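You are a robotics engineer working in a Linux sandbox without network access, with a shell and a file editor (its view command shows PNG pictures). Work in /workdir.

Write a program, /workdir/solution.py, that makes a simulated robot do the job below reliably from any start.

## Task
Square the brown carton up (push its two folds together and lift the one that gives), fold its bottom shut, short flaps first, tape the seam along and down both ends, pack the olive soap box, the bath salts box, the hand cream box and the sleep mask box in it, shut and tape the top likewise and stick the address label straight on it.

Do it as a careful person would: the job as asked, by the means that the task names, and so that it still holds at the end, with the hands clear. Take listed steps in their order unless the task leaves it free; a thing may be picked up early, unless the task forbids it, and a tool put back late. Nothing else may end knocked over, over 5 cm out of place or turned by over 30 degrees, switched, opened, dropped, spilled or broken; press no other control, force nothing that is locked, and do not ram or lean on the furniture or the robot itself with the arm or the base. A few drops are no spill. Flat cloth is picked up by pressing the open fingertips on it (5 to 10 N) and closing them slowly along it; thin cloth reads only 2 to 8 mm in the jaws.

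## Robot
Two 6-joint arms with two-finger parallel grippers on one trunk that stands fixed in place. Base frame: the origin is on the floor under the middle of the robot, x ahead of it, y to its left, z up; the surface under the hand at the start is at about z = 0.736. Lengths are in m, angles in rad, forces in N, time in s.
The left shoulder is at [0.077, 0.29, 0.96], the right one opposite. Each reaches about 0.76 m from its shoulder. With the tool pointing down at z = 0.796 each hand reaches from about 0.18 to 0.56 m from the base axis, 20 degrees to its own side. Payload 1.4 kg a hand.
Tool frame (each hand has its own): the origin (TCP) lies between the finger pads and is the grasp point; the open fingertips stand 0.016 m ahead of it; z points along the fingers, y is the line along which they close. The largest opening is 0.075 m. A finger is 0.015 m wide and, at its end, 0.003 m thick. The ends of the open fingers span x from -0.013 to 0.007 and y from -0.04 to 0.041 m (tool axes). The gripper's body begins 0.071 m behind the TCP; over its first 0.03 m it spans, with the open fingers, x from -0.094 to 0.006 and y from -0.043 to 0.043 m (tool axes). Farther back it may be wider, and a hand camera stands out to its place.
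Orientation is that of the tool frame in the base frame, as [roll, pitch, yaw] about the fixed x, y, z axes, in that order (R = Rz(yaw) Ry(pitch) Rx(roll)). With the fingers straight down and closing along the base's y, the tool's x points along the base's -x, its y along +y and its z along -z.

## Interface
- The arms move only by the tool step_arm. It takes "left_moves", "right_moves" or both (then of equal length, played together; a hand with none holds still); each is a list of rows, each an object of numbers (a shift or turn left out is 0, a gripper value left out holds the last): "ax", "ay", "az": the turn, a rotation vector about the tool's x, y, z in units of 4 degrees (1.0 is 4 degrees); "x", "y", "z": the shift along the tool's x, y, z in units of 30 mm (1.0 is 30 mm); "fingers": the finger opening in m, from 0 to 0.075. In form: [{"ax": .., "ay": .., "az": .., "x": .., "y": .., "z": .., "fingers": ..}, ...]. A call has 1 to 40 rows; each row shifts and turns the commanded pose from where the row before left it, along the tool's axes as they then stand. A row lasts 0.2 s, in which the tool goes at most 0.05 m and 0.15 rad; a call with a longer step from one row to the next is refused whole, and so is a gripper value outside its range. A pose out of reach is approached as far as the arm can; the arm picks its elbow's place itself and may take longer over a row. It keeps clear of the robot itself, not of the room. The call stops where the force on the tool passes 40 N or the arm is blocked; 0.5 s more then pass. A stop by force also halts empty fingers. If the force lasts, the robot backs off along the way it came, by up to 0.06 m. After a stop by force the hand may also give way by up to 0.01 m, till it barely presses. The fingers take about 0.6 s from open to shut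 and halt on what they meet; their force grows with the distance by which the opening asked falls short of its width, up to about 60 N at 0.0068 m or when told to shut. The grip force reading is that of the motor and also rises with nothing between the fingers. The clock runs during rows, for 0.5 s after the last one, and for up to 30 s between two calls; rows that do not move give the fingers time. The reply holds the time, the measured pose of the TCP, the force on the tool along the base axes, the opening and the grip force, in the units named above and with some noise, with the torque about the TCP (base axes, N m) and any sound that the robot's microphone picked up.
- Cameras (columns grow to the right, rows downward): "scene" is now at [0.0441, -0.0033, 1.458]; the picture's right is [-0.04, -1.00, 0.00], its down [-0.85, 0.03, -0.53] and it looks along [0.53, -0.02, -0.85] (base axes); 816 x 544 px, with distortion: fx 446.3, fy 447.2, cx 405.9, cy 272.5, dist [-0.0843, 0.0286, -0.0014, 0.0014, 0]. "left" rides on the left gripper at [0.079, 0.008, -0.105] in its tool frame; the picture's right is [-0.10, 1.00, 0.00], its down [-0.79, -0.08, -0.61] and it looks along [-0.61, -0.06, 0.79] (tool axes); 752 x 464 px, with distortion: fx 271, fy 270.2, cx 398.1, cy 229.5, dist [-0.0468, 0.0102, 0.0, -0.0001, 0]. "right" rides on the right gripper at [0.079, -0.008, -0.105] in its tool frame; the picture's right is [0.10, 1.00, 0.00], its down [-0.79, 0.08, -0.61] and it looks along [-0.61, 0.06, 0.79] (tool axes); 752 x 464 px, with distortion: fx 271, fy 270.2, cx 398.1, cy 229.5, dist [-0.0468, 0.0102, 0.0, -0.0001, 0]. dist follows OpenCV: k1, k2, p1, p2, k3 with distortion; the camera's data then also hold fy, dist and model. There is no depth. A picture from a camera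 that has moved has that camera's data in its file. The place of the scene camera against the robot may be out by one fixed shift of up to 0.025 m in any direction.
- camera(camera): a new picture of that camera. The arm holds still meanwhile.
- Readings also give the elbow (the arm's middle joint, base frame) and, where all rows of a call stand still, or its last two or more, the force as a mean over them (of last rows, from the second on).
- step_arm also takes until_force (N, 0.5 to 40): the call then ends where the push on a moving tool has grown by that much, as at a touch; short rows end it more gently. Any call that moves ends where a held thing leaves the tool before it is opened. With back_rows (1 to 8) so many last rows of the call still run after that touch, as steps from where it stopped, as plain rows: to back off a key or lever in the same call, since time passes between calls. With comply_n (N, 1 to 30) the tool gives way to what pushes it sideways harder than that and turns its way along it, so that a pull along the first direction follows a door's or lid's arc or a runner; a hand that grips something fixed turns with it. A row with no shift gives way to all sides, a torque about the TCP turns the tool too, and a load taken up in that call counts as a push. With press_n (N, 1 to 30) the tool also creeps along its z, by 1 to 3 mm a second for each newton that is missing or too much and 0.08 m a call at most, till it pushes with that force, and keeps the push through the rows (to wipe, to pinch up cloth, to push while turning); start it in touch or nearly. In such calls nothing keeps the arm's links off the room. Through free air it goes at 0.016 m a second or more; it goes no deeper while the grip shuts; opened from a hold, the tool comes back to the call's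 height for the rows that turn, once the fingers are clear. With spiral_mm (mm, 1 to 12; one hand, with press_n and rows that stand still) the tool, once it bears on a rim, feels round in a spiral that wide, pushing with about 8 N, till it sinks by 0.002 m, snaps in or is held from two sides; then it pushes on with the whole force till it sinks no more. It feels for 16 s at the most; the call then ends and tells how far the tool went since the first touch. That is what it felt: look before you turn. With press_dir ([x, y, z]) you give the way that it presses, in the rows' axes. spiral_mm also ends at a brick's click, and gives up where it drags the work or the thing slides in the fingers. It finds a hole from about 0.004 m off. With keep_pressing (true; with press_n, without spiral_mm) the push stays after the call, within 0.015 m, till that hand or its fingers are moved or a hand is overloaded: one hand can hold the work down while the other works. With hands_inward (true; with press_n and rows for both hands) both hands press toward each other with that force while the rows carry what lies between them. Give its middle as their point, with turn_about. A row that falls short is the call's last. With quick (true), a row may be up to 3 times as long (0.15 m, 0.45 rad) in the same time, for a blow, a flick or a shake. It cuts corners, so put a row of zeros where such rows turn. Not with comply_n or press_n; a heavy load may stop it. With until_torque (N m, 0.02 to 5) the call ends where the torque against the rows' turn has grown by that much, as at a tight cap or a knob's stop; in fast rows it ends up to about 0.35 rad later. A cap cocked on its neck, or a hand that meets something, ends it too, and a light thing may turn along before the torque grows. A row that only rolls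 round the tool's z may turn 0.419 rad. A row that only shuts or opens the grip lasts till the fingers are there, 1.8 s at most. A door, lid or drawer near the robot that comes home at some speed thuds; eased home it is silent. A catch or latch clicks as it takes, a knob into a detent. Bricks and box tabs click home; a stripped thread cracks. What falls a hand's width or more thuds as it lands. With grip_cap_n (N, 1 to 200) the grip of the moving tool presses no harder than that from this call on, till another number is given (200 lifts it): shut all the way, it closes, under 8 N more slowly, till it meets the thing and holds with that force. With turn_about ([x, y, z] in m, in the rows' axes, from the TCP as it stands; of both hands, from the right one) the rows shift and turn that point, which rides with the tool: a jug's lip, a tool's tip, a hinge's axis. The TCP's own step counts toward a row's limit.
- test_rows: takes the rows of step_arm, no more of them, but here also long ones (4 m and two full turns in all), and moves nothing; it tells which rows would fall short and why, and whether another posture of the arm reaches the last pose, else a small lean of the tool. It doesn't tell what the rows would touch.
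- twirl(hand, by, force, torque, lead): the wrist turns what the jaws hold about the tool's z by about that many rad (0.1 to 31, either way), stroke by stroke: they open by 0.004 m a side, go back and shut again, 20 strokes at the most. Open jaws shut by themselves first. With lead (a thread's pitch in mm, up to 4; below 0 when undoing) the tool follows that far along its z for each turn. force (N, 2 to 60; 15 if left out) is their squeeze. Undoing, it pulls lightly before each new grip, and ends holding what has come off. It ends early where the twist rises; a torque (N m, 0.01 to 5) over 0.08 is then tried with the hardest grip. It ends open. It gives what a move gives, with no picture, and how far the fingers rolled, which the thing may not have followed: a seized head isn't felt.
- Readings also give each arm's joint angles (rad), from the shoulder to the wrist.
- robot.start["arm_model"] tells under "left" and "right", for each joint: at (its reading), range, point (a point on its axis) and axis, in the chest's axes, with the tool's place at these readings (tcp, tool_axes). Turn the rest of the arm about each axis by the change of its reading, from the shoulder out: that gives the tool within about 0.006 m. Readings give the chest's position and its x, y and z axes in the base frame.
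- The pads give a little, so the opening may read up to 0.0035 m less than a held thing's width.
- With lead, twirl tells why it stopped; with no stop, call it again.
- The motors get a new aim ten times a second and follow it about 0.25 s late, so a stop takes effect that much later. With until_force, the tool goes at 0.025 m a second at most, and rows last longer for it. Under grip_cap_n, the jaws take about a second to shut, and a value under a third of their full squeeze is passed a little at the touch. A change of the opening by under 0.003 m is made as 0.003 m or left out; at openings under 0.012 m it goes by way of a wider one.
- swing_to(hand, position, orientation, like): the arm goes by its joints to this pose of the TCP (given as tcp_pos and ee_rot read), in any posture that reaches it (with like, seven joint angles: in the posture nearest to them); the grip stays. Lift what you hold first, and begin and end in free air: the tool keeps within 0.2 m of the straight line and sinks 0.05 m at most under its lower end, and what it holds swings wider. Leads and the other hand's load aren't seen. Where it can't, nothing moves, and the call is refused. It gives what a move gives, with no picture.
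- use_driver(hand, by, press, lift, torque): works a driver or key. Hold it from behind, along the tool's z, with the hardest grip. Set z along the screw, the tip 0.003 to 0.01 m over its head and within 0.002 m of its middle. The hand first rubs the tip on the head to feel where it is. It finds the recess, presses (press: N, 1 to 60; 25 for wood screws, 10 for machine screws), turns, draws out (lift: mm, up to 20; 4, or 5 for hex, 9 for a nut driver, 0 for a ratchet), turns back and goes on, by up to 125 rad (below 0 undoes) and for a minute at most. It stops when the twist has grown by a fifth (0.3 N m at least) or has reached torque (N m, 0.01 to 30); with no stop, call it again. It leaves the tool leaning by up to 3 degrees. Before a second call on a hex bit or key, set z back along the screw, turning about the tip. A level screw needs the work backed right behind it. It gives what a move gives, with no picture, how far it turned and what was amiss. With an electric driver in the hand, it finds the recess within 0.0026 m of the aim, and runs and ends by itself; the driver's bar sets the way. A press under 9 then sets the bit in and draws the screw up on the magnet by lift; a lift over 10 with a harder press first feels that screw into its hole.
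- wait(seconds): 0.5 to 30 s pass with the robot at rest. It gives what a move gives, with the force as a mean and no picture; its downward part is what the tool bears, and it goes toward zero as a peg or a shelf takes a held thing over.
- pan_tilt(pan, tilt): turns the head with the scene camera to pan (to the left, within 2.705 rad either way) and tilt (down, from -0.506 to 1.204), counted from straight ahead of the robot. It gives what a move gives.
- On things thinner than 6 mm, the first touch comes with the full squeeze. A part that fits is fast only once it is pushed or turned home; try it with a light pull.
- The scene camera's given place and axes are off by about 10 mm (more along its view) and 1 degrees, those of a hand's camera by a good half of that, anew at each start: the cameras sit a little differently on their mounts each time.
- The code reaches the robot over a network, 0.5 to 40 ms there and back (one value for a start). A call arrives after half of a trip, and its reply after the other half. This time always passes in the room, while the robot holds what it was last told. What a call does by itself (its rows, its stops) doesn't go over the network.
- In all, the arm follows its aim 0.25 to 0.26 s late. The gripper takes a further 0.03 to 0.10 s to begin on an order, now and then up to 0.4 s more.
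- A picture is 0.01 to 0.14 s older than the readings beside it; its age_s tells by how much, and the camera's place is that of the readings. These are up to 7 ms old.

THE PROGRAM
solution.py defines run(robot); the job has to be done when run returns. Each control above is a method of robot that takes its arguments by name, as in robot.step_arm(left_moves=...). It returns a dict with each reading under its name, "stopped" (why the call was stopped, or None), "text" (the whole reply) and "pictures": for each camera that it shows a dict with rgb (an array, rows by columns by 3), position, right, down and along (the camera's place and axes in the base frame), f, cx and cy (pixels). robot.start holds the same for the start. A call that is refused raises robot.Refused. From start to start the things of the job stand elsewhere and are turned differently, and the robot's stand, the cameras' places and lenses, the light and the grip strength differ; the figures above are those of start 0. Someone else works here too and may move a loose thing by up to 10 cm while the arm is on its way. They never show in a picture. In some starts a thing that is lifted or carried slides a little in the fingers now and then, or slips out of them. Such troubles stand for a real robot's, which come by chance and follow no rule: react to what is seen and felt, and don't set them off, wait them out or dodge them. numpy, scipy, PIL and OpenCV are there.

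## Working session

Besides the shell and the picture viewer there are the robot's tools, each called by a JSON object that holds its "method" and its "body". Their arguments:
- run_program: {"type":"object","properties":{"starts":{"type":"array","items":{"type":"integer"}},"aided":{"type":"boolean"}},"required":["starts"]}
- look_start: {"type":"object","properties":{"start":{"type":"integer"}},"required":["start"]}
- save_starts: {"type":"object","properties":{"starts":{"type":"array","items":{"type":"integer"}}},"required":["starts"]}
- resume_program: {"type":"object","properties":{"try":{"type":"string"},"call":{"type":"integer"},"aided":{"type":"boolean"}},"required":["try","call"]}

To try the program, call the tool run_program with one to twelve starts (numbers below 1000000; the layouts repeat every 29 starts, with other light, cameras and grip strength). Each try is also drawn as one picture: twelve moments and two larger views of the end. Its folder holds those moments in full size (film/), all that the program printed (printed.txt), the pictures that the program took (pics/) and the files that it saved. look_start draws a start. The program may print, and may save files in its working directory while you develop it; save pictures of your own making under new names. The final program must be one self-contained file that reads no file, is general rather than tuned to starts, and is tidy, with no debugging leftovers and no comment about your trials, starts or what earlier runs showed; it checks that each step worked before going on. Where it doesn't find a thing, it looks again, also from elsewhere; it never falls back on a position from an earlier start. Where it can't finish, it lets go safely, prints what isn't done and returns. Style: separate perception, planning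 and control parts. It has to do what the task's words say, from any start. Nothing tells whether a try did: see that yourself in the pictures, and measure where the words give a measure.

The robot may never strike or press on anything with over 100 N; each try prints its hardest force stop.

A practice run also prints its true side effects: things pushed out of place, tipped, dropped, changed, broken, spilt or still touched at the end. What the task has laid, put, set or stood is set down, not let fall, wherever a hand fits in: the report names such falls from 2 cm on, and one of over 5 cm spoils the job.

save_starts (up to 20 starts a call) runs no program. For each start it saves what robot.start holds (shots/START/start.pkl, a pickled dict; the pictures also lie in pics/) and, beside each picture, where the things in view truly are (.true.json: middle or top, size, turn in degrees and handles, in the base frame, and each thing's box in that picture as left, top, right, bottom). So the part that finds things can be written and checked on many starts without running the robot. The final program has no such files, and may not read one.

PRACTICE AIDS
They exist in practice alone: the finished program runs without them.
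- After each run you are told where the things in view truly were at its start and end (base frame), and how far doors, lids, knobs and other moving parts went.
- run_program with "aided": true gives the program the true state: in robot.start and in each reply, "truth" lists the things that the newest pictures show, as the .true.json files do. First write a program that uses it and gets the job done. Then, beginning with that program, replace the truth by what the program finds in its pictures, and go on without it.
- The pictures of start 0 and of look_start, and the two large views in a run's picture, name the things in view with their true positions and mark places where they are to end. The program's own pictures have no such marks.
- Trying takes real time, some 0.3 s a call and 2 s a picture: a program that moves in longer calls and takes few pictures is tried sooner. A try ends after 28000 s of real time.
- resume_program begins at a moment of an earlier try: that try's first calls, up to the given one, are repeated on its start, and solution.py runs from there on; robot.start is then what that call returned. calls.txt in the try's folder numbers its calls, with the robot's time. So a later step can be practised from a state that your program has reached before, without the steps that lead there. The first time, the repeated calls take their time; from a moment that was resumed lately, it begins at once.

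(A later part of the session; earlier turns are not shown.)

```bash
cd /workdir && cat src/00_base* src/10_control*
```

```text
"""Make up a flat carton, pack four boxes in it, tape it and label it, with two arms.

The parts, in order: geometry and the robot's model, control, perception, planning, the job.
Poses are (position, rotation matrix) in the base frame; lengths are in m and angles in rad.
"""
import itertools
from collections import Counter, namedtuple
from contextlib import suppress
from functools import partial

import cv2
import numpy as np
from scipy import ndimage
from scipy.linalg import block_diag
from scipy.optimize import least_squares
from scipy.spatial import ConvexHull
from scipy.spatial.distance import cdist
from scipy.spatial.transform import Rotation

# ======================================================================================
# Geometry
# ======================================================================================

rad, deg, norm = np.radians, np.degrees, np.linalg.norm
X, Y, UP = np.eye(3)


def vec(*values):
    return np.array(values, float)


def unit(v):
    return np.asarray(v, float) / norm(v)


def level(v):
    """The horizontal direction of a vector."""
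    return unit([v[0], v[1], 0.0])


def cross(a, b):
    return vec(a[1] * b[2] - a[2] * b[1], a[2] * b[0] - a[0] * b[2], a[0] * b[1] - a[1] * b[0])


def heading(v):
    return np.arctan2(v[1], v[0])


def wrap(angle, period=2 * np.pi):
    return (angle + period / 2) % period - period / 2


def rot_x(a):
    c, s = np.cos(a), np.sin(a)
    return np.array([[1, 0, 0], [0, c, -s], [0, s, c]])


def rot_y(a):
    c, s = np.cos(a), np.sin(a)
    return np.array([[c, 0, s], [0, 1, 0], [-s, 0, c]])


def rot_z(a):
    c, s = np.cos(a), np.sin(a)
    return np.array([[c, -s, 0], [s, c, 0], [0, 0, 1]])


def turn(v):
    """The rotation matrix of a rotation vector."""
    return cv2.Rodrigues(np.asarray(v, float))[0]


def turn_of(R):
    """The rotation vector of a rotation matrix."""
    return Rotation.from_matrix(R).as_rotvec()


def compose(a, b):
    return a[0] + a[1] @ b[0], a[1] @ b[1]


def invert(a):
    return -a[1].T @ a[0], a[1].T


def place(pose, points):
    """Points given in a pose's frame, in the outer frame."""
    return pose[0] + np.asarray(points, float) @ pose[1].T


def local(pose, points):
    """Points given in the outer frame, in a pose's frame."""
    return (np.asarray(points, float) - pose[0]) @ pose[1]


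def shifted(pose, by):
    return (pose[0] + by,) + pose[1:]


def above(pose, height):
    return pose[0] + height * UP, pose[1]


def backed(pose, distance):
    """A tool pose drawn back along the fingers."""
    return pose[0] - distance * pose[1][:, 2], pose[1]


def swung(pose, pivot, rotation):
    """The pose turned about a point by a rotation vector."""
    Q = turn(rotation)
    return pivot + Q @ (pose[0] - pivot), Q @ pose[1]


def pushing(pose, force):
    """A pose in which the tool also pushes with a force."""
    return pose[0], pose[1], np.asarray(force, float)


def push_of(pose):
    return pose[2] if len(pose) > 2 else np.zeros(3)


def blend(a, b, t):
    return a[0] + (b[0] - a[0]) * t, a[1] @ turn(turn_of(a[1].T @ b[1]) * t), push_of(a) + (push_of(b) - push_of(a)) * t


def apart(a, b):
    """Distance and angle between two poses."""
    return norm(a[0] - b[0]), np.arccos(np.clip((np.sum(a[1] * b[1]) - 1) / 2, -1, 1))


def search(ease, start, spread, enough=0.012, rounds=40, tries=3):
    """Numbers near `start` for which ease(numbers) is as large as can be, up to `enough`; and that ease.

    An evolution strategy that learns its spread, begun anew and wider if it ends short."""
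    start, spread = np.array(start, float), np.array(spread, float)
    count, rng = len(start), np.random.default_rng(0)
    weights = unit(np.log(count + 4.5) - np.log(np.arange(1, count + 5))) ** 2

    def rated(z):
        value = ease(start + z * spread)
        return min(value, enough) - 0.001 * z @ z / count, value, z

    best = rated(np.zeros(count))
    for attempt in range(tries):
        middle, covariance = rng.normal(0, attempt / 2, count), np.eye(count) * (1 + attempt)
        for done in range(rounds):
            if best[1] >= enough and (done > 5 or not best[2].any()):
                break
            brood = sorted(map(rated, rng.multivariate_normal(middle, covariance, 2 * len(weights))), key=lambda r: -r[0])
            best = max(best, brood[0], key=lambda r: r[0])
            steps = np.array([z for _, _, z in brood[:len(weights)]]) - middle
            middle, covariance = middle + weights @ steps, 0.8 * covariance + 0.2 * (steps.T * weights) @ steps
        if best[1] > enough / 3:
            break
    return start + best[2] * spread, best[1]


# ======================================================================================
# The robot's model
# ======================================================================================

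HANDS = ("left", "right")
SIDE = {"left": 1, "right": -1}
OTHER = {"left": "right", "right": "left"}
DOWN = np.diag([-1.0, 1.0, -1.0])
OPEN, EMPTY = 0.075, 0.00005                  # the fingers' widest opening, and the most that they read with nothing in them
TIP = vec(0.0, 0.0, 0.016)                    # end of the fingers, tool frame
JOINT_MIN = vec(-2.58, -1.535, 0.035, -1.535, 0.035, -2.059)
JOINT_MAX = vec(2.58, 2.059, 3.054, 1.535, 3.106, 2.059)
SHUNNED = vec(0.0, 0.0, 0.0, 0.0, 0.08, 0.0)    # the ends of the fifth joint's range, where the fourth and the sixth line up
UPPER_ARM, FOREARM, WRIST_LINK = 0.264, vec(0.245, 0.0, 0.06), 0.074
WRIST_TO_TCP = vec(0.044, 0.0, 0.1663)
STIFFNESS = vec(80.0, 80.0, 80.0, 10.0, 10.0, 10.0)   # of the motors, N m per rad
FLEX = vec(1.2, 1.2, 1.2, 9.0, 8.0, 8.0) * 1e-3   # sag that the motors miss, rad per N m of the arm's weight
GIVE = 0.5 * FLEX                                 # the same for loads on the tool


# Balls (x, y, z, radius) that cover one finger, from its inner face outward, and the rest of the hand.
FINGER_BALLS = np.array([(0.001, 0.001, 0.012, 0.004), (-0.004, 0.003, 0.002, 0.005)]
                        + [(x, 0.006, -0.012, 0.0065) for x in (-0.002, -0.018)]
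                        + [(x, 0.01, -0.03, 0.0105) for x in (-0.006, -0.023, -0.04)]
                        + [(x, 0.018, -0.057, 0.0165) for x in (-0.011, -0.042, -0.073)])
HAND_BALLS = np.array([(x, y, -0.086, 0.017) for x in (-0.079, -0.056, -0.032, -0.009) for y in (-0.029, 0.0, 0.029)]
                      + [(x, 0.0, -0.123, 0.01) for x in (0.0, 0.02, 0.04, 0.06)] + [(0.089, 0.0, -0.121, 0.02)]
                      + [(-0.044, 0.0, z, 0.031) for z in (-0.115, -0.14, -0.166)])
FOREARM_BALLS = np.array([(x, 0.0, 0.06, 0.038) for x in (0.245, 0.205, 0.165)]
                         + [(0.125, 0.0, 0.053, 0.04), (0.085, 0.0, 0.046, 0.046), (0.04, 0.0, 0.04, 0.055), (0.0, 0.0, 0.0, 0.05)])


# What a hand holds, in its tool frame: balls that cover it, its weight and where that acts, and its working point.
# `source` is a pose in which the hand can let go of it; at an opening under `least` it is lost.
Load = namedtuple("Load", "balls weight centre point source least", defaults=(np.zeros((0, 4)), 0.0, TIP, TIP, None, -1.0))


def hand_balls(width):
    finger = FINGER_BALLS + (0.0, width / 2, 0.0, 0.0)
    return np.vstack([finger, finger * (1, -1, 1, 1), HAND_BALLS])


class Arm:
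    """The links of one arm, with its shoulder shifted from the nominal place."""

    def __init__(self, hand, shift=(0.0, 0.0, 0.0)):
        self.side = SIDE[hand]
        self.shoulder = vec(0.06, 0.3 * self.side, 0.96) + shift

    def chain(self, q):
        """Tool pose, and a point and the axis of each joint."""
        s = self.side
        R1 = rot_z(-s * q[0])
        p2 = self.shoulder + 0.02 * R1[:, 0]
        p3 = p2 + R1 @ vec(np.sin(q[1]), 0, np.cos(q[1])) * UPPER_ARM
        p4 = p3 + R1 @ rot_y(q[1] + q[2] - np.pi / 2) @ FOREARM
        R4 = R1 @ rot_y(q[1] + q[2] + q[3] - np.pi)
        p5 = p4 - WRIST_LINK * R4[:, 2]
        R5 = R4 @ rot_x(s * (q[4] - np.pi / 2))
        R = R5 @ rot_z(s * q[5]) @ DOWN
        points = np.array([self.shoulder, p2, p3, p4, p5, p5])
        axes = np.array([-s * UP, R1[:, 1], R1[:, 1], R1[:, 1], s * R4[:, 0], s * R5[:, 2]])
        return (p5 + R @ WRIST_TO_TCP, R), points, axes

    def forward(self, q):
        return self.chain(q)[0]

    def inverse(self, pose):
        """Joint angles for a tool pose, and by how far the arm is too short (it is stretched then)."""
        s = self.side
        w = pose[0] - pose[1] @ WRIST_TO_TCP - self.shoulder
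        yaw = heading(w)
        R = rot_z(-yaw) @ pose[1]
        pitch = np.arctan2(R[0, 2], R[2, 2])
        r = np.hypot(w[0], w[1]) - 0.02 - WRIST_LINK * np.sin(pitch)
        z = w[2] - WRIST_LINK * np.cos(pitch)
        fore, d = norm(FOREARM), max(np.hypot(r, z), 1e-6)
        c = (d * d + UPPER_ARM ** 2 - fore ** 2) / (2 * d * UPPER_ARM)
        q2 = np.arctan2(r, z) - np.arccos(min(max(c, -1), 1))
        q3 = np.arctan2(r - UPPER_ARM * np.sin(q2), z - UPPER_ARM * np.cos(q2)) + np.arctan2(FOREARM[2], FOREARM[0]) - q2
        M = rot_y(pitch - np.pi).T @ R @ DOWN
        q = vec(-s * yaw, q2, q3 % (2 * np.pi), wrap(pitch - q2 - q3),
                np.pi / 2 + s * np.arctan2(-M[1, 2], M[2, 2]), s * np.arctan2(-M[0, 1], M[0, 0]))
        return q, d - UPPER_ARM - fore

    def joints(self, pose):
        return self.inverse(pose)[0]

    def jacobian(self, q, at):
        """How a point of the tool moves with each joint, 3 by 6."""
        pose, points, axes = self.chain(q)
        return cross(axes.T, (place(pose, at) - points).T)

    def balls(self, q, width, load=Load()):
        """Centres and radii of balls that cover the load, the fingers, the hand and the arm, in that order."""
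        pose, points, axes = self.chain(q)
        p2, p3, p4, p5 = points[1:5]
        hand, wrist = np.vstack([load.balls, hand_balls(width)]), self.side * axes[4]
        forearm = (p3, rot_z(-self.side * q[0]) @ rot_y(q[1] + q[2] - np.pi / 2))
        centres = [place(pose, hand[:, :3]), p5 + 0.063 * wrist, p5 + 0.028 * wrist, (p4 + p5) / 2 + 0.03 * wrist,
                   place(forearm, FOREARM_BALLS[:, :3]), p3 + np.outer((0.2, 0.4, 0.6, 0.8), p2 - p3)]
        return np.vstack(centres), np.r_[hand[:, 3], 0.039, 0.033, 0.033, FOREARM_BALLS[:, 3], [0.042] * 4]

    def gravity_torques(self, q):
        (_, R), points, axes = self.chain(q)
        p2, p3, p4, p5 = points[1:5]
        centres = np.array([p2, (p2 + p3) / 2, (p3 + p4) / 2, 0.3 * p4 + 0.7 * p5, p5 + 0.03 * R[:, 2], p5 + 0.085 * R[:, 2]])
        weights = 9.81 * vec(0.0, 1.24, 0.85, 0.46, 0.35, 0.51)
        arms = np.cumsum((weights[:, None] * centres)[::-1], 0)[::-1] - np.cumsum(weights[::-1])[::-1, None] * points
        return arms[:, 0] * axes[:, 1] - arms[:, 1] * axes[:, 0]


NOMINAL = {hand: Arm(hand) for hand in HANDS}


class TrueArm(Arm):
    """An arm as it really is: its joints are off from their readings and give under its weight."""

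    def __init__(self, hand, shift=(0.0, 0.0, 0.0), offset=(0.0,) * 6):
        super().__init__(hand, shift)
        self.offset = np.array(offset)

    def from_reading(self, q):
        return q + self.offset + FLEX * self.gravity_torques(q)

    def to_reading(self, q):
        return q - self.offset - FLEX * self.gravity_torques(q)

    def strain(self, q, load, force):
        """How far the commands must lie beyond these joint angles to carry a load and push with a force."""
        torques = self.jacobian(q, load.point).T @ force
        if load.weight:
            torques += load.weight * self.jacobian(q, load.centre)[2]
        return torques * (1 / STIFFNESS + GIVE)

    def margins(self, q, short):
        """How far each joint is from its limits and the arm from being stretched, in rad; below 0 is beyond."""
        spare = -short - 0.004
        return np.append(np.minimum(q - self.offset - JOINT_MIN, JOINT_MAX - q + self.offset) - SHUNNED, 10 * spare + np.clip(20 * spare, -0.08, 0))

    def slack(self, pose):
        return self.margins(*self.inverse(pose)).min()


def tool(yaw=0.0, pitch=0.0, roll=0.0):
    """Tool rotation from degrees: pitch 0 points down and 90 level, toward the heading yaw."""
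    return rot_z(rad(yaw)) @ rot_y(-rad(pitch)) @ DOWN @ rot_z(rad(roll))


def holding(point, R, at=TIP):
    """The tool pose with rotation R that brings its own point `at` to a point."""
    return np.asarray(point, float) - R @ at, R


class Unfinished(Exception):
    """A step cannot be done; the text says why."""


def found(thing, name):
    if thing is None:
        raise Unfinished("the %s is not to be seen" % name)
    return thing


# ======================================================================================
# Control: moving the arms and taking pictures
# ======================================================================================

class View:
    """A picture with its camera."""

    def __init__(self, name, picture, q, give, widths):
        self.name, self.q, self.give, self.widths, self.rgb = name, q, give, widths, picture["rgb"]
        self.told = (np.array(picture["position"], float),
                     Rotation.from_matrix(np.column_stack([picture[k] for k in ("right", "down", "along")])).as_matrix())
        self.pose, self.hands, self.balls = self.told, {}, {}
        self.focal = vec(picture["f"], picture.get("fy", picture["f"]))
        self.centre = vec(picture["cx"], picture["cy"])
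        self.dist = np.array(picture.get("dist", np.zeros(5)), float)

    def _distortion(self, x, y):
        k1, k2, p1, p2, k3 = self.dist
        r = np.minimum(x * x + y * y, 4.0)
        return 1 + r * (k1 + r * (k2 + r * k3)), 2 * p1 * x * y + p2 * (r + 2 * x * x), p1 * (r + 2 * y * y) + 2 * p2 * x * y

    def project(self, points, pose=None):
        P = local(pose or self.pose, points)
        depth = np.maximum(P[..., 2], 1e-3)
        x, y = P[..., 0] / depth, P[..., 1] / depth
        gain, dx, dy = self._distortion(x, y)
        return np.stack([x * gain + dx, y * gain + dy], -1) * self.focal + self.centre

    def rays(self, pixels):
        xd, yd = np.moveaxis((np.asarray(pixels, float) - self.centre) / self.focal, -1, 0)
        x, y = xd, yd
        for _ in range(10):
            gain, dx, dy = self._distortion(x, y)
            x, y = (xd - dx) / gain, (yd - dy) / gain
        return np.stack([x, y, np.ones_like(x)], -1) @ self.pose[1].T


class Rig:
    """The robot, moved in true poses: makes up for the readings' errors, friction, loads and pushes."""

    ROW_SHIFT, ROW_TURN = 0.044, 0.135

    def __init__(self, robot):
        self.robot, self.reading = robot, robot.start
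        self.arm = {hand: TrueArm(hand) for hand in HANDS}
        self.mount = {name: np.zeros(6) for name in HANDS + ("scene",)}
        self.home = {hand: self.read_joints(hand) for hand in HANDS}
        self.sent = {hand: self.read_pose(hand) for hand in HANDS}
        self.aim = {hand: self.pose(hand) for hand in HANDS}
        self.lead = {hand: np.zeros(6) for hand in HANDS}
        self.trim = {hand: np.zeros(6) for hand in HANDS}
        self.load = {hand: Load() for hand in HANDS}

    def call(self, name, **arguments):
        try:
            reply = getattr(self.robot, name)(**arguments)
        except self.robot.Refused as refusal:
            raise Unfinished("the robot refused: %s" % refusal) from None
        if "left_tcp_pos" in reply:
            self.reading = reply
        return reply

    def read_pose(self, hand):
        return (np.array(self.reading[hand + "_tcp_pos"]),
                Rotation.from_euler("xyz", self.reading[hand + "_ee_rot"]).as_matrix())

    def read_joints(self, hand):
        coarse = np.array(self.reading[hand + "_joint angles"])[[0, 1, 3, 4, 5, 6]]
        fine = NOMINAL[hand].joints(self.read_pose(hand))
        return fine if np.abs(fine - coarse).max() < 0.02 else coarse

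    def torques(self, hand):
        """What loads the motors, from how far they are off their commands."""
        return STIFFNESS * np.clip(self.read_joints(hand) - NOMINAL[hand].joints(self.sent[hand]), -0.4, 0.4)

    def joints(self, hand):
        return self.arm[hand].from_reading(self.read_joints(hand)) + GIVE * self.torques(hand)

    def pose(self, hand):
        return self.arm[hand].forward(self.joints(hand))

    def width(self, hand):
        return self.reading[hand + "_grip_width"]

    def where(self, hand):
        """The place of the hand's working point."""
        return place(self.pose(hand), self.load[hand].point)

    def lag(self, hand):
        """Where the working point is, less where it was aimed."""
        return self.where(hand) - place(self.aim[hand], self.load[hand].point)

    def push(self, hand):
        """The force that the working point exerts, from the motors' loads."""
        arm, q, load = self.arm[hand], self.joints(hand), self.load[hand]
        torques = -self.torques(hand) - STIFFNESS * self.lead[hand] - load.weight * arm.jacobian(q, load.centre)[2]
        trust = 1 / vec(0.4, 0.6, 0.5, 0.07, 0.07, 0.07)
        return np.linalg.lstsq(arm.jacobian(q, load.point).T * trust[:, None], torques * trust, rcond=None)[0]

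    def look(self, name="scene"):
        picture = self.call("camera", camera=name)["pictures"][name]
        view = View(name, picture, {hand: self.read_joints(hand) for hand in HANDS},
                    {hand: GIVE * self.torques(hand) for hand in HANDS}, {hand: self.width(hand) for hand in HANDS})
        self.correct(view)
        return view

    def correct(self, view, hands=HANDS):
        """Give a view the true poses of its camera and of the hands."""
        for hand in hands:
            q = self.arm[hand].from_reading(view.q[hand]) + view.give[hand]
            view.hands[hand] = self.arm[hand].forward(q)
            if hands is HANDS:
                view.balls[hand] = self.arm[hand].balls(q, view.widths[hand])
        mount = self.mount[view.name]
        view.pose = compose(view.told, (mount[:3], turn(mount[3:])))
        if view.name != "scene":
            view.pose = compose(view.hands[view.name], compose(invert(NOMINAL[view.name].forward(view.q[view.name])), view.pose))

    def turn_head(self, pan, tilt):
        self.call("pan_tilt", pan=float(pan), tilt=float(tilt))

    def wait(self, seconds):
        self.call("wait", seconds=float(seconds))

    def _commands(self, hand, poses):
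        """What to command for these true poses, with the lead that overcomes each joint's friction."""
        arm = self.arm[hand]
        before, lead, commands, leads = arm.joints(self.aim[hand]), self.lead[hand], [], []
        for pose in poses:
            q = arm.joints(pose)
            friction = vec(0.005, 0.006, 0.009, 0.009, 0.007, 0.006)
            friction[1] += 0.0011 * abs(arm.gravity_torques(q)[1])
            lead = np.clip(lead + 3.0 * (q - before), -friction, friction)
            wanted = arm.to_reading(q) + lead + self.trim[hand] + arm.strain(q, self.load[hand], push_of(pose))
            wanted[2] = max(wanted[2], 0.3)
            commands.append(NOMINAL[hand].forward(np.clip(wanted, JOINT_MIN + 0.003, JOINT_MAX - 0.003)))
            leads.append(lead)
            before = q
        return commands, leads

    def anchor(self, hand):
        """Make the robot's commanded pose known again, where the hand now is."""
        self.aim[hand], self.lead[hand], self.trim[hand] = self.pose(hand), np.zeros(6), np.zeros(6)
        command = self._commands(hand, [self.aim[hand]])[0][0]
        try:
            self.call("swing_to", hand=hand, position=command[0].tolist(), like=self.reading[hand + "_joint angles"],
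                      orientation=Rotation.from_matrix(command[1]).as_euler("xyz").tolist())
            self.sent[hand] = command
        except Unfinished:
            self.sent[hand] = self.read_pose(hand)

    def relax(self):
        """Stop pushing on anything, and forget the loads that are gone."""
        for hand in HANDS:
            self.aim[hand], self.trim[hand] = self.pose(hand), np.zeros(6)
        self.move(hold=10, **self.aim)
        self.load = {hand: load if self.width(hand) > load.least else Load() for hand, load in self.load.items()}

    def follow(self, paths, fingers=None, hold=0, **options):
        """Play a pose per row for each hand named."""
        count = max(len(path) for path in paths.values()) + hold
        paths = {hand: list(path) + [path[-1]] * (count - len(path)) for hand, path in paths.items()}
        plans = {hand: self._commands(hand, path) for hand, path in paths.items()}
        steps = []
        for i in range(count):
            ends = {hand: (plan[0][i - 1] if i else self.sent[hand], plan[0][i]) for hand, plan in plans.items()}
            parts = int(max(np.max(np.divide(apart(*pair), (0.049, 0.147))) for pair in ends.values())) + 1
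            steps += [(i, {hand: blend(*pair, (k + 1) / parts) for hand, pair in ends.items()}) for k in range(parts)]
        for first in range(0, len(steps), 40):
            moves = {hand + "_moves": [] for hand in paths}
            for i, step in steps[first:first + 40]:
                for hand, command in step.items():
                    shift, R = compose(invert(self.sent[hand]), command)
                    row = dict(zip(("x", "y", "z", "ax", "ay", "az"), np.r_[shift / 0.03, deg(turn_of(R)) / 4].tolist()))
                    if fingers and hand in fingers:
                        row["fingers"] = float(np.clip(fingers[hand], 0.0, OPEN))
                    moves[hand + "_moves"].append(row)
                    self.sent[hand], self.aim[hand], self.lead[hand] = command, paths[hand][i], plans[hand][1][i]
            reply = self.call("step_arm", **moves, **options)
            if reply["stopped"] or "out of reach" in reply["text"]:
                grazed = "left the tool" in reply["text"] and not any(self.load[hand].source for hand in paths)
                for hand in HANDS:          # a stop changes the commands of both
                    paths.setdefault(hand, [self.aim[hand]] * count)
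                    self.sent[hand] = self.read_pose(hand)
                    self.anchor(hand)
                if grazed:
                    reached = np.argmin(np.sum([[apart(pose, self.aim[hand])[0] for pose in path] for hand, path in paths.items()], 0))
                    return self.follow({hand: path[reached:] for hand, path in paths.items()}, fingers, **options)
                raise Unfinished("an arm was stopped: %s" % (reply["stopped"] or "out of reach"))

    def move(self, step=0.03, fingers=None, hold=0, **ways):
        """Move each hand named in straight lines through its poses, the hands in step with each other."""
        ways = {hand: way if isinstance(way, list) else [way] for hand, way in ways.items()}
        legs = max(len(way) for way in ways.values())
        ways = {hand: [self.aim[hand]] + way + [way[-1]] * (legs - len(way)) for hand, way in ways.items()}
        limit = (min(step, self.ROW_SHIFT), min(5 * step, self.ROW_TURN))
        paths = {hand: [] for hand in ways}
        for i in range(legs):
            rows = 1 + int(max(max(*np.divide(apart(way[i], way[i + 1]), limit), norm(push_of(way[i]) - push_of(way[i + 1])) / 3)
                               for way in ways.values()))
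            for hand, way in ways.items():
                paths[hand] += [blend(way[i], way[i + 1], (k + 1) / rows) for k in range(rows)]
        self.follow(paths, fingers, hold)

    def sweep(self, step=0.04, fingers=None, **ways):
        """Move each hand named evenly in its joints through these joint angles: for long ways through free air."""
        limit = (min(step, self.ROW_SHIFT), min(5 * step, self.ROW_TURN))
        paths = {}
        for hand, way in ways.items():
            arm, path = self.arm[hand], [self.aim[hand]]
            for a, b in zip([arm.joints(self.aim[hand])] + way, way):
                dense = [arm.forward(a + (b - a) * t) for t in np.linspace(0, 1, 2 + int(np.abs(b - a).max() / 0.015))]
                for pose, following in zip(dense[1:], dense[2:]):
                    if np.max(np.divide(apart(path[-1], following), limit)) > 1:
                        path.append(pose)
                path += [dense[-1]] * 2
            paths[hand] = path[1:-1]
        self.follow(paths, fingers)

    def grip(self, most=200, **openings):
        """Set the fingers' openings; they squeeze with no more than `most` N."""
        self.follow({hand: [self.aim[hand]] * (4 if most > 60 else 7) for hand in openings}, openings, grip_cap_n=most)

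    def shortfall(self, hand, pose):
        """By how much each joint is short of a pose, as far as its range goes."""
        arm = self.arm[hand]
        return arm.from_reading(np.clip(arm.to_reading(arm.joints(pose)), JOINT_MIN, JOINT_MAX)) - self.joints(hand)

    def steer(self, hand):
        """In touch: trim the commands toward the aim, across the way that the hand pushes."""
        aim, push = self.aim[hand], push_of(self.aim[hand])
        wanted = shifted(aim, push * (self.lag(hand) @ push) / max(push @ push, 1e-9))
        self.trim[hand] = np.clip(self.trim[hand] + 0.7 * self.shortfall(hand, wanted), -0.25, 0.25)

    def settle(self, *hands, rounds=2, within=0.0015):
        """In free air: trim the commands until the hands are where they are aimed."""
        for _ in range(rounds):
            off = [hand for hand in hands if norm(self.lag(hand)) > within or apart(self.pose(hand), self.aim[hand])[1] > 0.012]
            if not off:
                return
            for hand in off:
                if norm(self.lag(hand)) > 0.006 and self.push(hand) @ unit(self.lag(hand)) < -11:
                    raise Unfinished("the %s hand has met something" % hand)
                error = self.shortfall(hand, self.aim[hand])
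                self.trim[hand], self.lead[hand] = np.clip(self.trim[hand] + error, -0.25, 0.25), self.lead[hand] + 3 * error
            self.follow({hand: [self.aim[hand]] for hand in off})
```

```bash
cd /workdir && sed -n 1,420p src/60_moves.py
```

```text
# ======================================================================================
# Planning: the manoeuvres
# ======================================================================================
# In this part the angles of hands, flaps and the gun are in degrees, and forces in N.

FLAT_BALLS = filling(FLAT_HALF + 0.002, 0.025)
CARTON_BALLS, HANGING_BALLS = filling((0.122, 0.092, 0.0), 0.03), filling((0.15, 0.085, LONG_HINGE + FLAP), 0.03)
SKEWED_BALLS = filling((0.158, 0.092, 0.0), 0.03)
FEET = CORNERS[::2] * (0.1, 0.07, 0.0)


def slanting(frame, along, across=0.0, roll=0.0):
    """The tool rotation that points down, leaning toward a frame's x and y; unrolled, it closes along that y."""
    return frame[1] @ rot_x(rad(across)) @ tool(0, along, roll)


def touching(frame, point, R, force=(0.0, 0.0, 0.0), at=TIP):
    """The tool pose that brings the fingertips to a point of a frame, and pushes with a force in its axes."""
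    return pushing(holding(place(frame, point), R, at), frame[1] @ force)


def spot(do, height, *yaws):
    """A level pose between the arms, for the carton."""
    return vec(do.choose(0.3, 0.42, 0.62), do.choose(-0.32, -0.16, 0.0), height), rot_z(rad(do.choose(*yaws)))


def load_of(grip, balls, weight, centre=(0.0, 0.0, 0.0), point=None):
    """The load of a hand whose pose is `grip` in the frame of the thing that it holds."""
    return Load(np.column_stack([local(grip, balls[:, :3]), balls[:, 3]]), weight, local(grip, centre), TIP if point is None else local(grip, point))


def slide(do, box, way, points, look, force=4):
    """Slide a box through some poses under closed fingertips, which press on these points of its top, given as shares of its size."""
    pose, points = box[0], {hand: vec(*point, 1.0) * box[1] for hand, point in points.items()}
    R = {hand: tool(do.choose(-110, -15 - 45 * SIDE[hand], 80), do.choose(0, 20, 55), do.choose(-90, 0, 90)) for hand in points}

    def tips(pose, lift, force, before=None):
        do.among([(pose, box[1])])
        drag = {hand: 0.4 * level(place(pose, points[hand]) - place(before, points[hand]) + 1e-6) if before else 0 * UP for hand in points}
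        return {hand: pushing(touching(pose, points[hand] + lift * UP, R[hand]), force * (drag[hand] - UP)) for hand in points}

    do.mind(*(0.05 * (R[hand][2, 0] + 0.4 * abs(R[hand][2, 1]) + 0.25) for hand in points))   # the tips' camera side is slippery
    do.travel(0.0, **tips(pose, 0.025, 0))
    look()
    for share in (0, 1):
        do.move(0.012, **tips(pose, 0, share * force))
    for before, pose in zip([pose] + way, way):
        do.move(0.012, **tips(before, 0, force, blend(before, pose, -0.1)))
        do.move(0.012, **tips(pose, 0, force, before))
    for lift in (0, 0.03):
        do.move(0.012, **tips(pose, lift, 0))


def slide_carton(do, carton, box, way):
    points = {hand: (-SIDE[hand] * do.choose(0.2, 0.65, 0.85), do.choose(-0.7, 0.0, 0.7)) for hand in HANDS}
    slide(do, box, way, points, partial(do.see, "carton", carton))


# ---- Squaring the carton up

def shift_flat(do, carton, following):
    """Slide the flat carton to where a manoeuvre can follow."""
    flat = flat_of(carton)
    goal = spot(do, flat[0][2], -120, -90, -60)
    bulge = vec(do.choose(-0.1, 0.0, 0.1), do.choose(-0.1, 0.0, 0.1), 0.0)
    way = [shifted(blend(flat, goal, t)[:2], 4 * t * (1 - t) * bulge) for t in np.linspace(0, 1, 6)[1:]]
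    for pose in way:
        do.fit_in(pose, FLAT_BALLS, FEET * 0.6)
    slide_carton(do, carton, (flat, FLAT_HALF * (1, 1, 1.6)), way)
    do.ahead(following, carton.moved(flat, goal))
    return carton.moved(flat, goal)


def open_up(do, carton, depths, forces):
    """Push the flat carton's folds together and lift the right one until the walls stand; gives it as it then lies.

    It gives only if the fingertips meet its folds just under their seams, by `depths`. So the hands lean, and each rests its
    idle finger on something: the right one on the carton, which tips its left fold up, and the left one on the table."""
    flat, across = flat_of(carton), {"left": do.choose(-8, 0, 28), "right": do.choose(-8, 0, 18)}
    heights = {"left": 0.0091 - depths["left"] - 0.008 * rad(abs(across["left"])),
               "right": 0.0048 + depths["right"] + 0.004 * rad(abs(across["right"]))}     # tip over tip
    leans = {"left": [do.choose(28, 32, 36)] * 2, "right": [19, do.choose(19, 21, 30)]}
    opening = {hand: heights[hand] / np.sin(rad(leans[hand][0])) / np.cos(rad(across[hand])) for hand in HANDS}
    offset, raised = dict.fromkeys(HANDS, np.zeros(3)), 0.0106 - depths["left"]

    def tip(hand, x, z=raised, force=(0, 0, 0), angle=0.0):
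        R = slanting(flat, SIDE[hand] * np.interp(angle, (0, 7), leans[hand]), across[hand], -90)
        return shifted(touching(flat, (x, 0.0, z), R, force, TIP - opening[hand] / 2 * Y), offset[hand])

    def lift(angle, radius, force):
        x, _, z = vec((LONG - SHORT) / 2, 0.0, BOARD) + rot_y(-rad(angle)) @ (radius, 0.0, -0.008 * angle / 88)
        push = -force * unit((x + FLAT_HALF[0], 0.0, z - raised))
        do.among(lying(flat, rad(angle)).panels()[LEFT::4] if angle > 70 else [])
        do.move(0.008, left=tip("left", -0.192, force=(-push[0], 0, -2.5 - force / 15)), right=tip("right", x, z, push, angle))
        return x, z

    def slack():
        lags = do.see("lags", dict.fromkeys(HANDS, np.zeros(3)))
        return (lags["right"] - lags["left"]) @ flat[1][:, 0]

    do.among([(above(flat, BOARD), vec(*FLAT_HALF[:2], BOARD))])
    do.fit_in(flat, np.zeros((1, 4)), [(-0.23, -0.02, 0.0), (0.19, -0.02, 0.0)])
    do.travel(opening["left"], left=tip("left", -0.2, 0.05))
    do.travel(opening["right"] + 0.012, right=tip("right", 0.19, 0.04))
    flat = flat_of(do.see("carton", carton))
    do.move(0.015, settle=HANDS, left=tip("left", -0.2, 0.03), right=tip("right", 0.19, 0.02))
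    do.move(0.006, left=tip("left", -0.2, force=(0, 0, -3)), right=tip("right", 0.19, BOARD, (0, 0, -3.5)))
    do.grip(right=opening["right"])
    offset = do.see("lags", offset)
    offset = {**offset, "right": offset["right"] + flat[1][:, 0] * ((offset["left"] - offset["right"]) @ flat[1][:, 0])}
    flat = shifted(flat, -0.008 * flat[1][:, 0])
    do.move(0.004, left=tip("left", -0.192, force=(0, 0, -3)), right=tip("right", 0.189, BOARD, (-2, 0, -3)))
    do.move(0.004, left=tip("left", -0.192, force=(1, 0, -4)), right=tip("right", 0.189, BOARD, (-5.5, 0, -3.5)))
    do.move(0.004, left=tip("left", -0.192, force=(10, 0, -4)), right=tip("right", 0.19, BOARD, (-10, 0, -4.5)))
    lift(3, SHORT, 10)
    lift(7, SHORT, 10)
    before = slack()
    for force in forces:
        for stage in ((9, SHORT, force), (15, SHORT, force), (28, SHORT, 10)):
            lift(*stage)
        if slack() < before + 0.005:
            break
        lift(9, SHORT, 10)
    else:
        lift(2, SHORT, 10)
        do.move(0.008, left=[tip("left", -0.192), tip("left", -0.21, 0.045)], right=[tip("right", 0.19, BOARD), tip("right", 0.2, 0.04)])
        return lying(flat, carton.angle)
    for stage in ((40, 0.159, 4), (60, 0.158, 3), (75, 0.15, 2), (90, 0.148, 1.5)):
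        x, z = lift(*stage)
    do.among([])
    do.move(0.012, right=[tip("right", x + 0.02, z + 0.02, angle=90), tip("right", x + 0.125, z + 0.02, angle=90)])
    do.move(0.02, left=[tip("left", -0.205, 0.02, angle=90), tip("left", -0.215, 0.1, angle=90)])
    carton = lying(flat, rad(26))
    do.ahead(lift_and_shear, carton, {hand: flap_grip(do, hand) for hand in HANDS})
    return carton


def flap_grip(do, hand):
    """A hand's pose in the frame of the short flap that it holds by the free edge."""
    along = do.choose(-0.045, -0.03, 0.03) if hand == "left" else do.choose(-0.035, 0.0, 0.03)
    return vec(along, 0.0, FLAP - 0.022), tool(0, do.choose(-30, 0, 30), 180 * (hand == "left"))


def lift_and_shear(do, carton, grips):
    """Lift the lying carton by its short flaps, and shear it past square so that it will stay nearly square."""
    own = grips["left"][0], rot_x(rad(do.choose(64, 73, 78)) - carton.angle) @ grips["left"][1]
    outward = carton.pose[1][:, 2]
    do.among(carton.panels())
    do.travel(0.05, left=shifted(compose(carton.flap(LEFT), own), 0.025 * outward + 0.005 * UP))
    carton = do.see("carton", carton)
    first = compose(carton.flap(LEFT), own)
    do.among(carton.panels(but=[LEFT]))
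    do.move(0.015, settle=["left"], left=first)
    do.grip(left=0.028)
    do.among([])
    do.move(0.01, {"left": 0.0}, left=shifted(first, 0.04 * UP - 0.005 * outward))
    do.take("left", BOARD, Load(weight=0.5))

    middle = vec(do.choose(0.4, 0.46, 0.52), do.choose(-0.12, 0.0, 0.08), carton.wall(NEAR)[0][2] + do.choose(0.24, 0.27, 0.34))
    aloft = middle, rot_z(rad(do.choose(-20, 0, 20))) @ rot_y(-rad(do.choose(40, 55, 65))) @ rot_z(-SQUARE)
    held = Carton(aloft, rad(do.choose(38, 50, 65))).flap(LEFT)
    hanging = Carton(aloft, rad(62)).folded([LEFT], -17)
    lifted = compose(above(first, 0.22), invert(grips["left"]))
    for t in (0.6, 1.0):
        hanging = hanging.moved(hanging.flap(LEFT), blend(lifted, held, t))
        do.fit_in(hanging.pose, HANGING_BALLS)
    do.move(0.02, settle=["left"], left=[above(first, 0.22), compose(held, grips["left"])])
    hanging = do.see("hanging", hanging)

    second = compose(hanging.flap(RIGHT), grips["right"])
    do.among(hanging.panels())
    do.travel(0.06, right=backed(second, 0.055))
    do.move(0.015, settle=["right"], right=second)
    do.take("right", BOARD)
    do.among([])
    for angle, hold in ((70, 0), (100, 0), (134, 10), (82, 0)):
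        carton = Carton(aloft, rad(angle))
        do.move(0.015, hold=hold, **{hand: compose(carton.flap(END_WALL[hand]), grips[hand]) for hand in HANDS})
    return carton


def stand_up(do, carton):
    """Square the lying carton up in the air, and stand it on its lower flaps."""
    grips, height = {hand: flap_grip(do, hand) for hand in HANDS}, carton.wall(NEAR)[0][2] - BOARD / 2
    aloft = lift_and_shear(do, carton, grips)
    carton = Carton(spot(do, height + LONG_HINGE + FLAP, -105, -82, -60), rad(67))
    do.fit_in(carton.pose, SKEWED_BALLS, FEET)
    do.fit_in(blend(aloft.pose, above(carton.pose, 0.07), 0.6), HANGING_BALLS)
    carried, down = (compose(carton.flap(RIGHT, UPPER, rad(angle)), grips["right"]) for angle in (-12, -4))
    do.bear("right", Load(weight=0.5, source=down))
    do.release("left", 0.04)
    do.move(0.02, left=backed(compose(aloft.flap(LEFT), grips["left"]), 0.06))
    do.among(aloft.panels())
    do.rest("left")
    do.among([])
    do.move(0.02, settle=["right"], right=[above(carried, 0.07), above(carried, 0.025)])
    do.move(0.008, right=[carried, pushing(down, -1.5 * UP)])
    do.release("right", 0.03)
    do.move(0.02, right=backed(down, 0.06))
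    do.ahead(tuck, carton, DEEPEST)
    return carton


# ---- Folding

DEEPEST = 135       # a flap that is bent in so far stays nearly level


def on_flap(carton, hand, angle, along, R, force, at=TIP, radius=0.055):
    """The pose in which a hand pushes its short flap shut with its fingertips. The crease gets softer as it bends."""
    force *= np.interp(angle, (60, 110), (1, 0.8))
    return touching(carton.flap(END_WALL[hand], UPPER, rad(angle)), (along, -BOARD / 2, radius), R, force * Y, at)


def bearing(pose, other):
    """A hand's pose in which it holds the carton against the push of the other one."""
    return pushing(pose, -push_of(other) * (1, 1, 0))


def tuck(do, carton, deepest):
    """Turn the carton square by its short flaps, and bend the left one in between the long ones, which keeps it so.

    The left hand begins that with the flap in its grip; then it opens, and pushes on with its outer finger."""
    grip = vec(do.choose(-0.03, 0.0, 0.02), 0.0, FLAP - 0.022), tool(0, do.choose(-30, 0, 35))
    along, across, share = do.choose(0.0, 0.015, 0.035), (do.choose(-10, 15, 35), do.choose(0, 20, 40)), do.choose(0.0, 0.5, 1.0)

    def hands(carton, bend=0, force=0.0):
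        first, opening = deg(carton.flaps[UPPER, LEFT]), BOARD if bend <= 12 else 0.036
        R = carton.wall(LEFT)[1] @ rot_x(rad(np.interp(bend, (0, 12, 60), (-first, -first - 12, 24))))
        R = R @ tool(0, -np.interp(bend, (12, 110), across), 180)
        left = on_flap(carton, "left", first + bend, along, R, force, TIP + opening / 2 * Y)
        return {"left": left, "right": bearing(compose(carton.flap(RIGHT), grip), left)}

    def ways(stages):
        return {hand: [stage[hand] for stage in stages] for hand in HANDS}

    do.among(carton.panels())
    do.travel(0.04, **{hand: backed(hands(carton)[hand], 0.055) for hand in reversed(HANDS)})
    carton = do.see("carton", carton)
    do.among(carton.panels(but=ENDS))
    do.move(0.015, **hands(carton))
    for hand in HANDS:
        do.take(hand, BOARD)
    turns = [Carton(compose(carton.pose, (np.zeros(3), rot_z(share * (carton.angle - angle)))), angle, carton.flaps)
             for angle in np.linspace(carton.angle, rad(91), 3)[1:]]
    carton = Carton(turns[-1].pose, SQUARE, carton.flaps)
    do.fit_in(carton.pose, CARTON_BALLS, FEET)
    do.among([])
    do.move(0.01, **ways([hands(one) for one in turns]))
    do.among(carton.panels(but=ENDS))
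    last = min(deepest, 120) - deg(carton.flaps[UPPER, LEFT])
    do.move(0.008, **hands(carton, 12, 2.5))
    do.move(0.012, {"left": 0.036}, **hands(carton, 20, 4))
    do.move(0.008, hold=5, **ways([hands(carton, bend, 4.8) for bend in np.linspace(36, last, 5)]))
    do.move(0.015, **ways([hands(carton, bend) for bend in (last - 25, 70, 40)]))
    do.release("right", 0.03)
    do.move(0.02, **{hand: backed(pose, 0.055) for hand, pose in hands(carton, 40).items()})
    do.ahead(fold_flaps, carton.folded([LEFT], 70), DEEPEST)
    return carton.folded([LEFT], 70)


def long_flap_grip(carton, hand, tilt, angle, force=0.0):
    """The pose in which a hand holds its long flap by the corner at its own end of the carton."""
    grip = vec(-0.1, 0.0, 0.07), tool(0, 90 - tilt, 90 - 90 * SIDE[hand])
    return pushing(compose(carton.flap(SIDE_WALL[hand], UPPER, rad(angle)), grip), -force * UP)


def fold_flaps(do, carton, deepest):
    """Fold the right flap and then the long ones. The left hand ends holding the near flap, which stands half open."""
    tilt = {"left": do.choose(10, 25, 45), "right": do.choose(25, 45, 65)}
    first, held = deg(carton.flaps[UPPER]), {}     # a hand that holds the carton goes by how it was seen before the grip

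    def grip(hand, angle=None, force=0.0):
        return long_flap_grip(held.get(hand, carton), hand, tilt[hand], deg(carton.flaps[UPPER, SIDE_WALL[hand]]) if angle is None else angle, force)

    def approach(hand, twist):
        R = grip(hand, deg(carton.flaps[UPPER, SIDE_WALL[hand]]) + twist)[1]
        do.among(carton.panels())
        do.travel(0.04, **{hand: (backed(grip(hand), 0.05)[0], R)})
        return R

    def seize(hand, R):
        do.among(carton.panels(but=ENDS + (SIDE_WALL[hand],)))
        do.move(0.015, **{hand: (grip(hand)[0], R)})
        do.take(hand, BOARD)

    def bend(hand):
        do.move(0.02, **{hand: [grip(hand, angle, 2) for angle in np.linspace(first[SIDE_WALL[hand]] + 10, 45, 3)]})

    R = approach("left", do.choose(-5, 0, 5))
    carton = do.see("carton", carton)
    seize("left", R)
    if first[RIGHT] < 60:
        leans, across, along = (do.choose(43, 50, 60), do.choose(28, 35, 55)), do.choose(-15, 0, 30), do.choose(-0.03, -0.02, 0.02)

        def tip(angle, force):
            """The tips aim farther out where they would slide toward the hinge."""
            R = slanting(carton.pose, -np.interp(angle, (30, 80), leans), across, 180)
            return on_flap(carton, "right", angle, along, R, force, radius=np.interp(angle, (0, 45, 100), (0.058, 0.069, 0.056)))

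        do.among(carton.panels(but=[NEAR]))
        do.travel(0.0, right=tip(first[RIGHT] - 22, 0))
        do.among(carton.panels(but=ENDS + (NEAR,)))
        for tips in ([tip(first[RIGHT], 0), tip(first[RIGHT] + 20, 4.8), tip(first[RIGHT] + 42, 4.8)],
                     [tip(angle, 4.8) for angle in np.linspace(first[RIGHT] + 55, deepest, 4)]):
            do.move(0.01, hold=len(tips), right=tips, left=[bearing(grip("left", -3), pose) for pose in tips])
        do.move(0.02, right=[tip(angle, 0) for angle in np.linspace(deepest - 15, 40, 4)], left=grip("left"))
        carton = carton.folded([RIGHT], 78)
    if first[NEAR] < 25:
        press = partial(touching, R=slanting(carton.pose, -do.choose(22, 30, 38), do.choose(-10, 0, 25)))
        do.among(carton.panels())
        do.travel(0.0, right=press(carton.pose, (-0.05, 0.03, SHORT_HINGE + 0.05)))
        do.among(carton.panels(but=ENDS + (NEAR,)))
        do.move(0.012, right=press(carton.pose, (-0.05, 0.03, SHORT_HINGE - 0.02), force=-3 * UP))
        bend("left")
        do.move(0.02, right=press(carton.pose, (-0.02, 0.035, SHORT_HINGE + 0.1)))
    carton = carton.folded([NEAR], 45)
    R = approach("right", do.choose(0, 15, 25))
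    held["left"], carton = carton, do.see("carton", carton)
    seize("right", R)
    bend("right")
    do.among([])
    do.move(0.02, hold=8, **{hand: [grip(hand, angle, 3) for angle in (62, 80)] for hand in HANDS})
    do.move(0.02, **{hand: [grip(hand, angle) for angle in (62, 42)] for hand in HANDS})
    do.release("right", 0.03)
    do.move(0.02, right=backed(grip("right", 42), 0.06))
    return held["left"].folded(SIDES, 42), tilt["left"]


def draw(do, carton, hand, grip, following, *yaws):
    """Draw the carton by a flap, which a hand holds in the pose grip(carton), to where a manoeuvre can follow."""
    do.among([])
    goal = spot(do, carton.pose[0][2], *yaws)
    way = [carton.at(blend(carton.pose, goal, t)[:2]) for t in np.linspace(0, 1, 4)]
    for carton in way[1:]:
        do.fit_in(carton.pose, CARTON_BALLS if carton.angle > rad(84) else SKEWED_BALLS, FEET)
    do.move(0.015, **{hand: [above(grip(one), 0.004) for one in way] + [grip(carton)]})
    do.release(hand, 0.03)
    do.move(0.02, **{hand: backed(grip(carton), 0.05)})
    do.ahead(following, carton)
    return carton


def fold(do, carton, deepest):
    carton, tilt = fold_flaps(do, carton, deepest)
    do.among(carton.panels())
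    do.rest("right")
    return draw(do, carton, "left", lambda carton: long_flap_grip(carton, "left", tilt, 42),
                lambda do, carton: run_tape(do, carton, taping_grip(do)), -80, -55, -30)


# ---- Taping

def gun_load(grip, point=None):
    return load_of(grip, GUN_BALLS, GUN_WEIGHT, GUN_CENTRE, point)


def take_gun(do, gun, grip, around=(), most=200):
    do.among(within_frame(gun, GUN_BOXES) + list(around))
    do.travel(0.06, right=above(compose(gun, grip), 0.07))
    gun = do.see("gun", gun)
    do.among(within_frame(gun, GUN_BOXES) + list(around))
    do.move(0.015, settle=["right"], right=[above(compose(gun, grip), height) for height in (0.06, 0.0)])
    do.take("right", 2 * HANDLE[1][1], gun_load(grip), most)
    do.among(around)
    return gun


def lay_gun(do, gun, grip, around=()):
    do.move(0.012, right=[compose(gun, grip), pushing(compose(gun, grip), -2 * UP)])
    do.release("right", 0.035)
    do.among(within_frame(gun, GUN_BOXES) + list(around))
    do.move(0.025, right=above(compose(gun, grip), 0.07))


def carrying_grip(do, gun, yaw):
    """The right hand's pose on the gun as it lies. At a yaw of 0 its camera is over the handle, at 180 over the roll."""
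    grip = vec(do.choose(-0.09, -0.07, -0.06), HANDLE[0][0][1], -0.003), tool(yaw, do.choose(-30, 0, 30) if yaw else do.choose(-5, 5, 45))
    return grip if gun[1][2, 2] > 0 else compose(ABOUT_HANDLE, grip)


def gun_spot(do, gun, side):
    """A free place for the gun to lie on one of its sides."""
    pose = vec(do.choose(0.3, 0.46, 0.62), do.choose(-0.68, -0.52, -0.25), gun[0][2]), rot_z(rad(do.choose(-140, 45, 110))) @ side
    do.fit_in(pose, GUN_BALLS, GUN_FEET)
    return pose


def move_gun(do, gun, yaw, goal):
    """Lay the gun in another pose near by."""
    grip = carrying_grip(do, gun, yaw)
    gun, lift = take_gun(do, gun, grip), do.choose(0.01, 0.015, 0.1)
    do.move(0.012, right=[above(compose(blend(gun, goal, t), grip), lift) for t in (0.0, 0.5, 1.0)])
    lay_gun(do, goal, grip)
    return goal


def shift_gun(do, gun, yaw, following):
    """Lay the gun where a manoeuvre can follow."""
    goal = move_gun(do, gun, yaw, gun_spot(do, gun, rot_z(-heading(gun[1][:, 0])) @ gun[1]))
    do.ahead(following, goal)
    return goal


def draw_gun(do, gun, yaw):
    """Slide the gun by its roll to where it can be taken."""
    shift = vec(do.choose(-0.2, -0.08, 0.1), do.choose(-0.12, 0.08, 0.2), 0.0)
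    way = [shifted(gun, t * shift) for t in (0.0, 0.3, 0.65, 1.0)]
    rolls = [(place(pose, ROLL), rot_z(heading(gun[1][:, 0]))) for pose in way]
    do.fit_in(way[-1], GUN_BALLS, GUN_FEET)
    slide(do, (rolls[0], GUN_BOXES[1][1]), rolls[1:], {"right": (-0.25, 0.0)}, partial(do.see, "gun", gun), 9)
    do.ahead(take_gun, way[-1], carrying_grip(do, gun, yaw))
    return way[-1]


def right_gun(do, gun, yaw):
    """Turn the gun over from its hub onto its plate.
```

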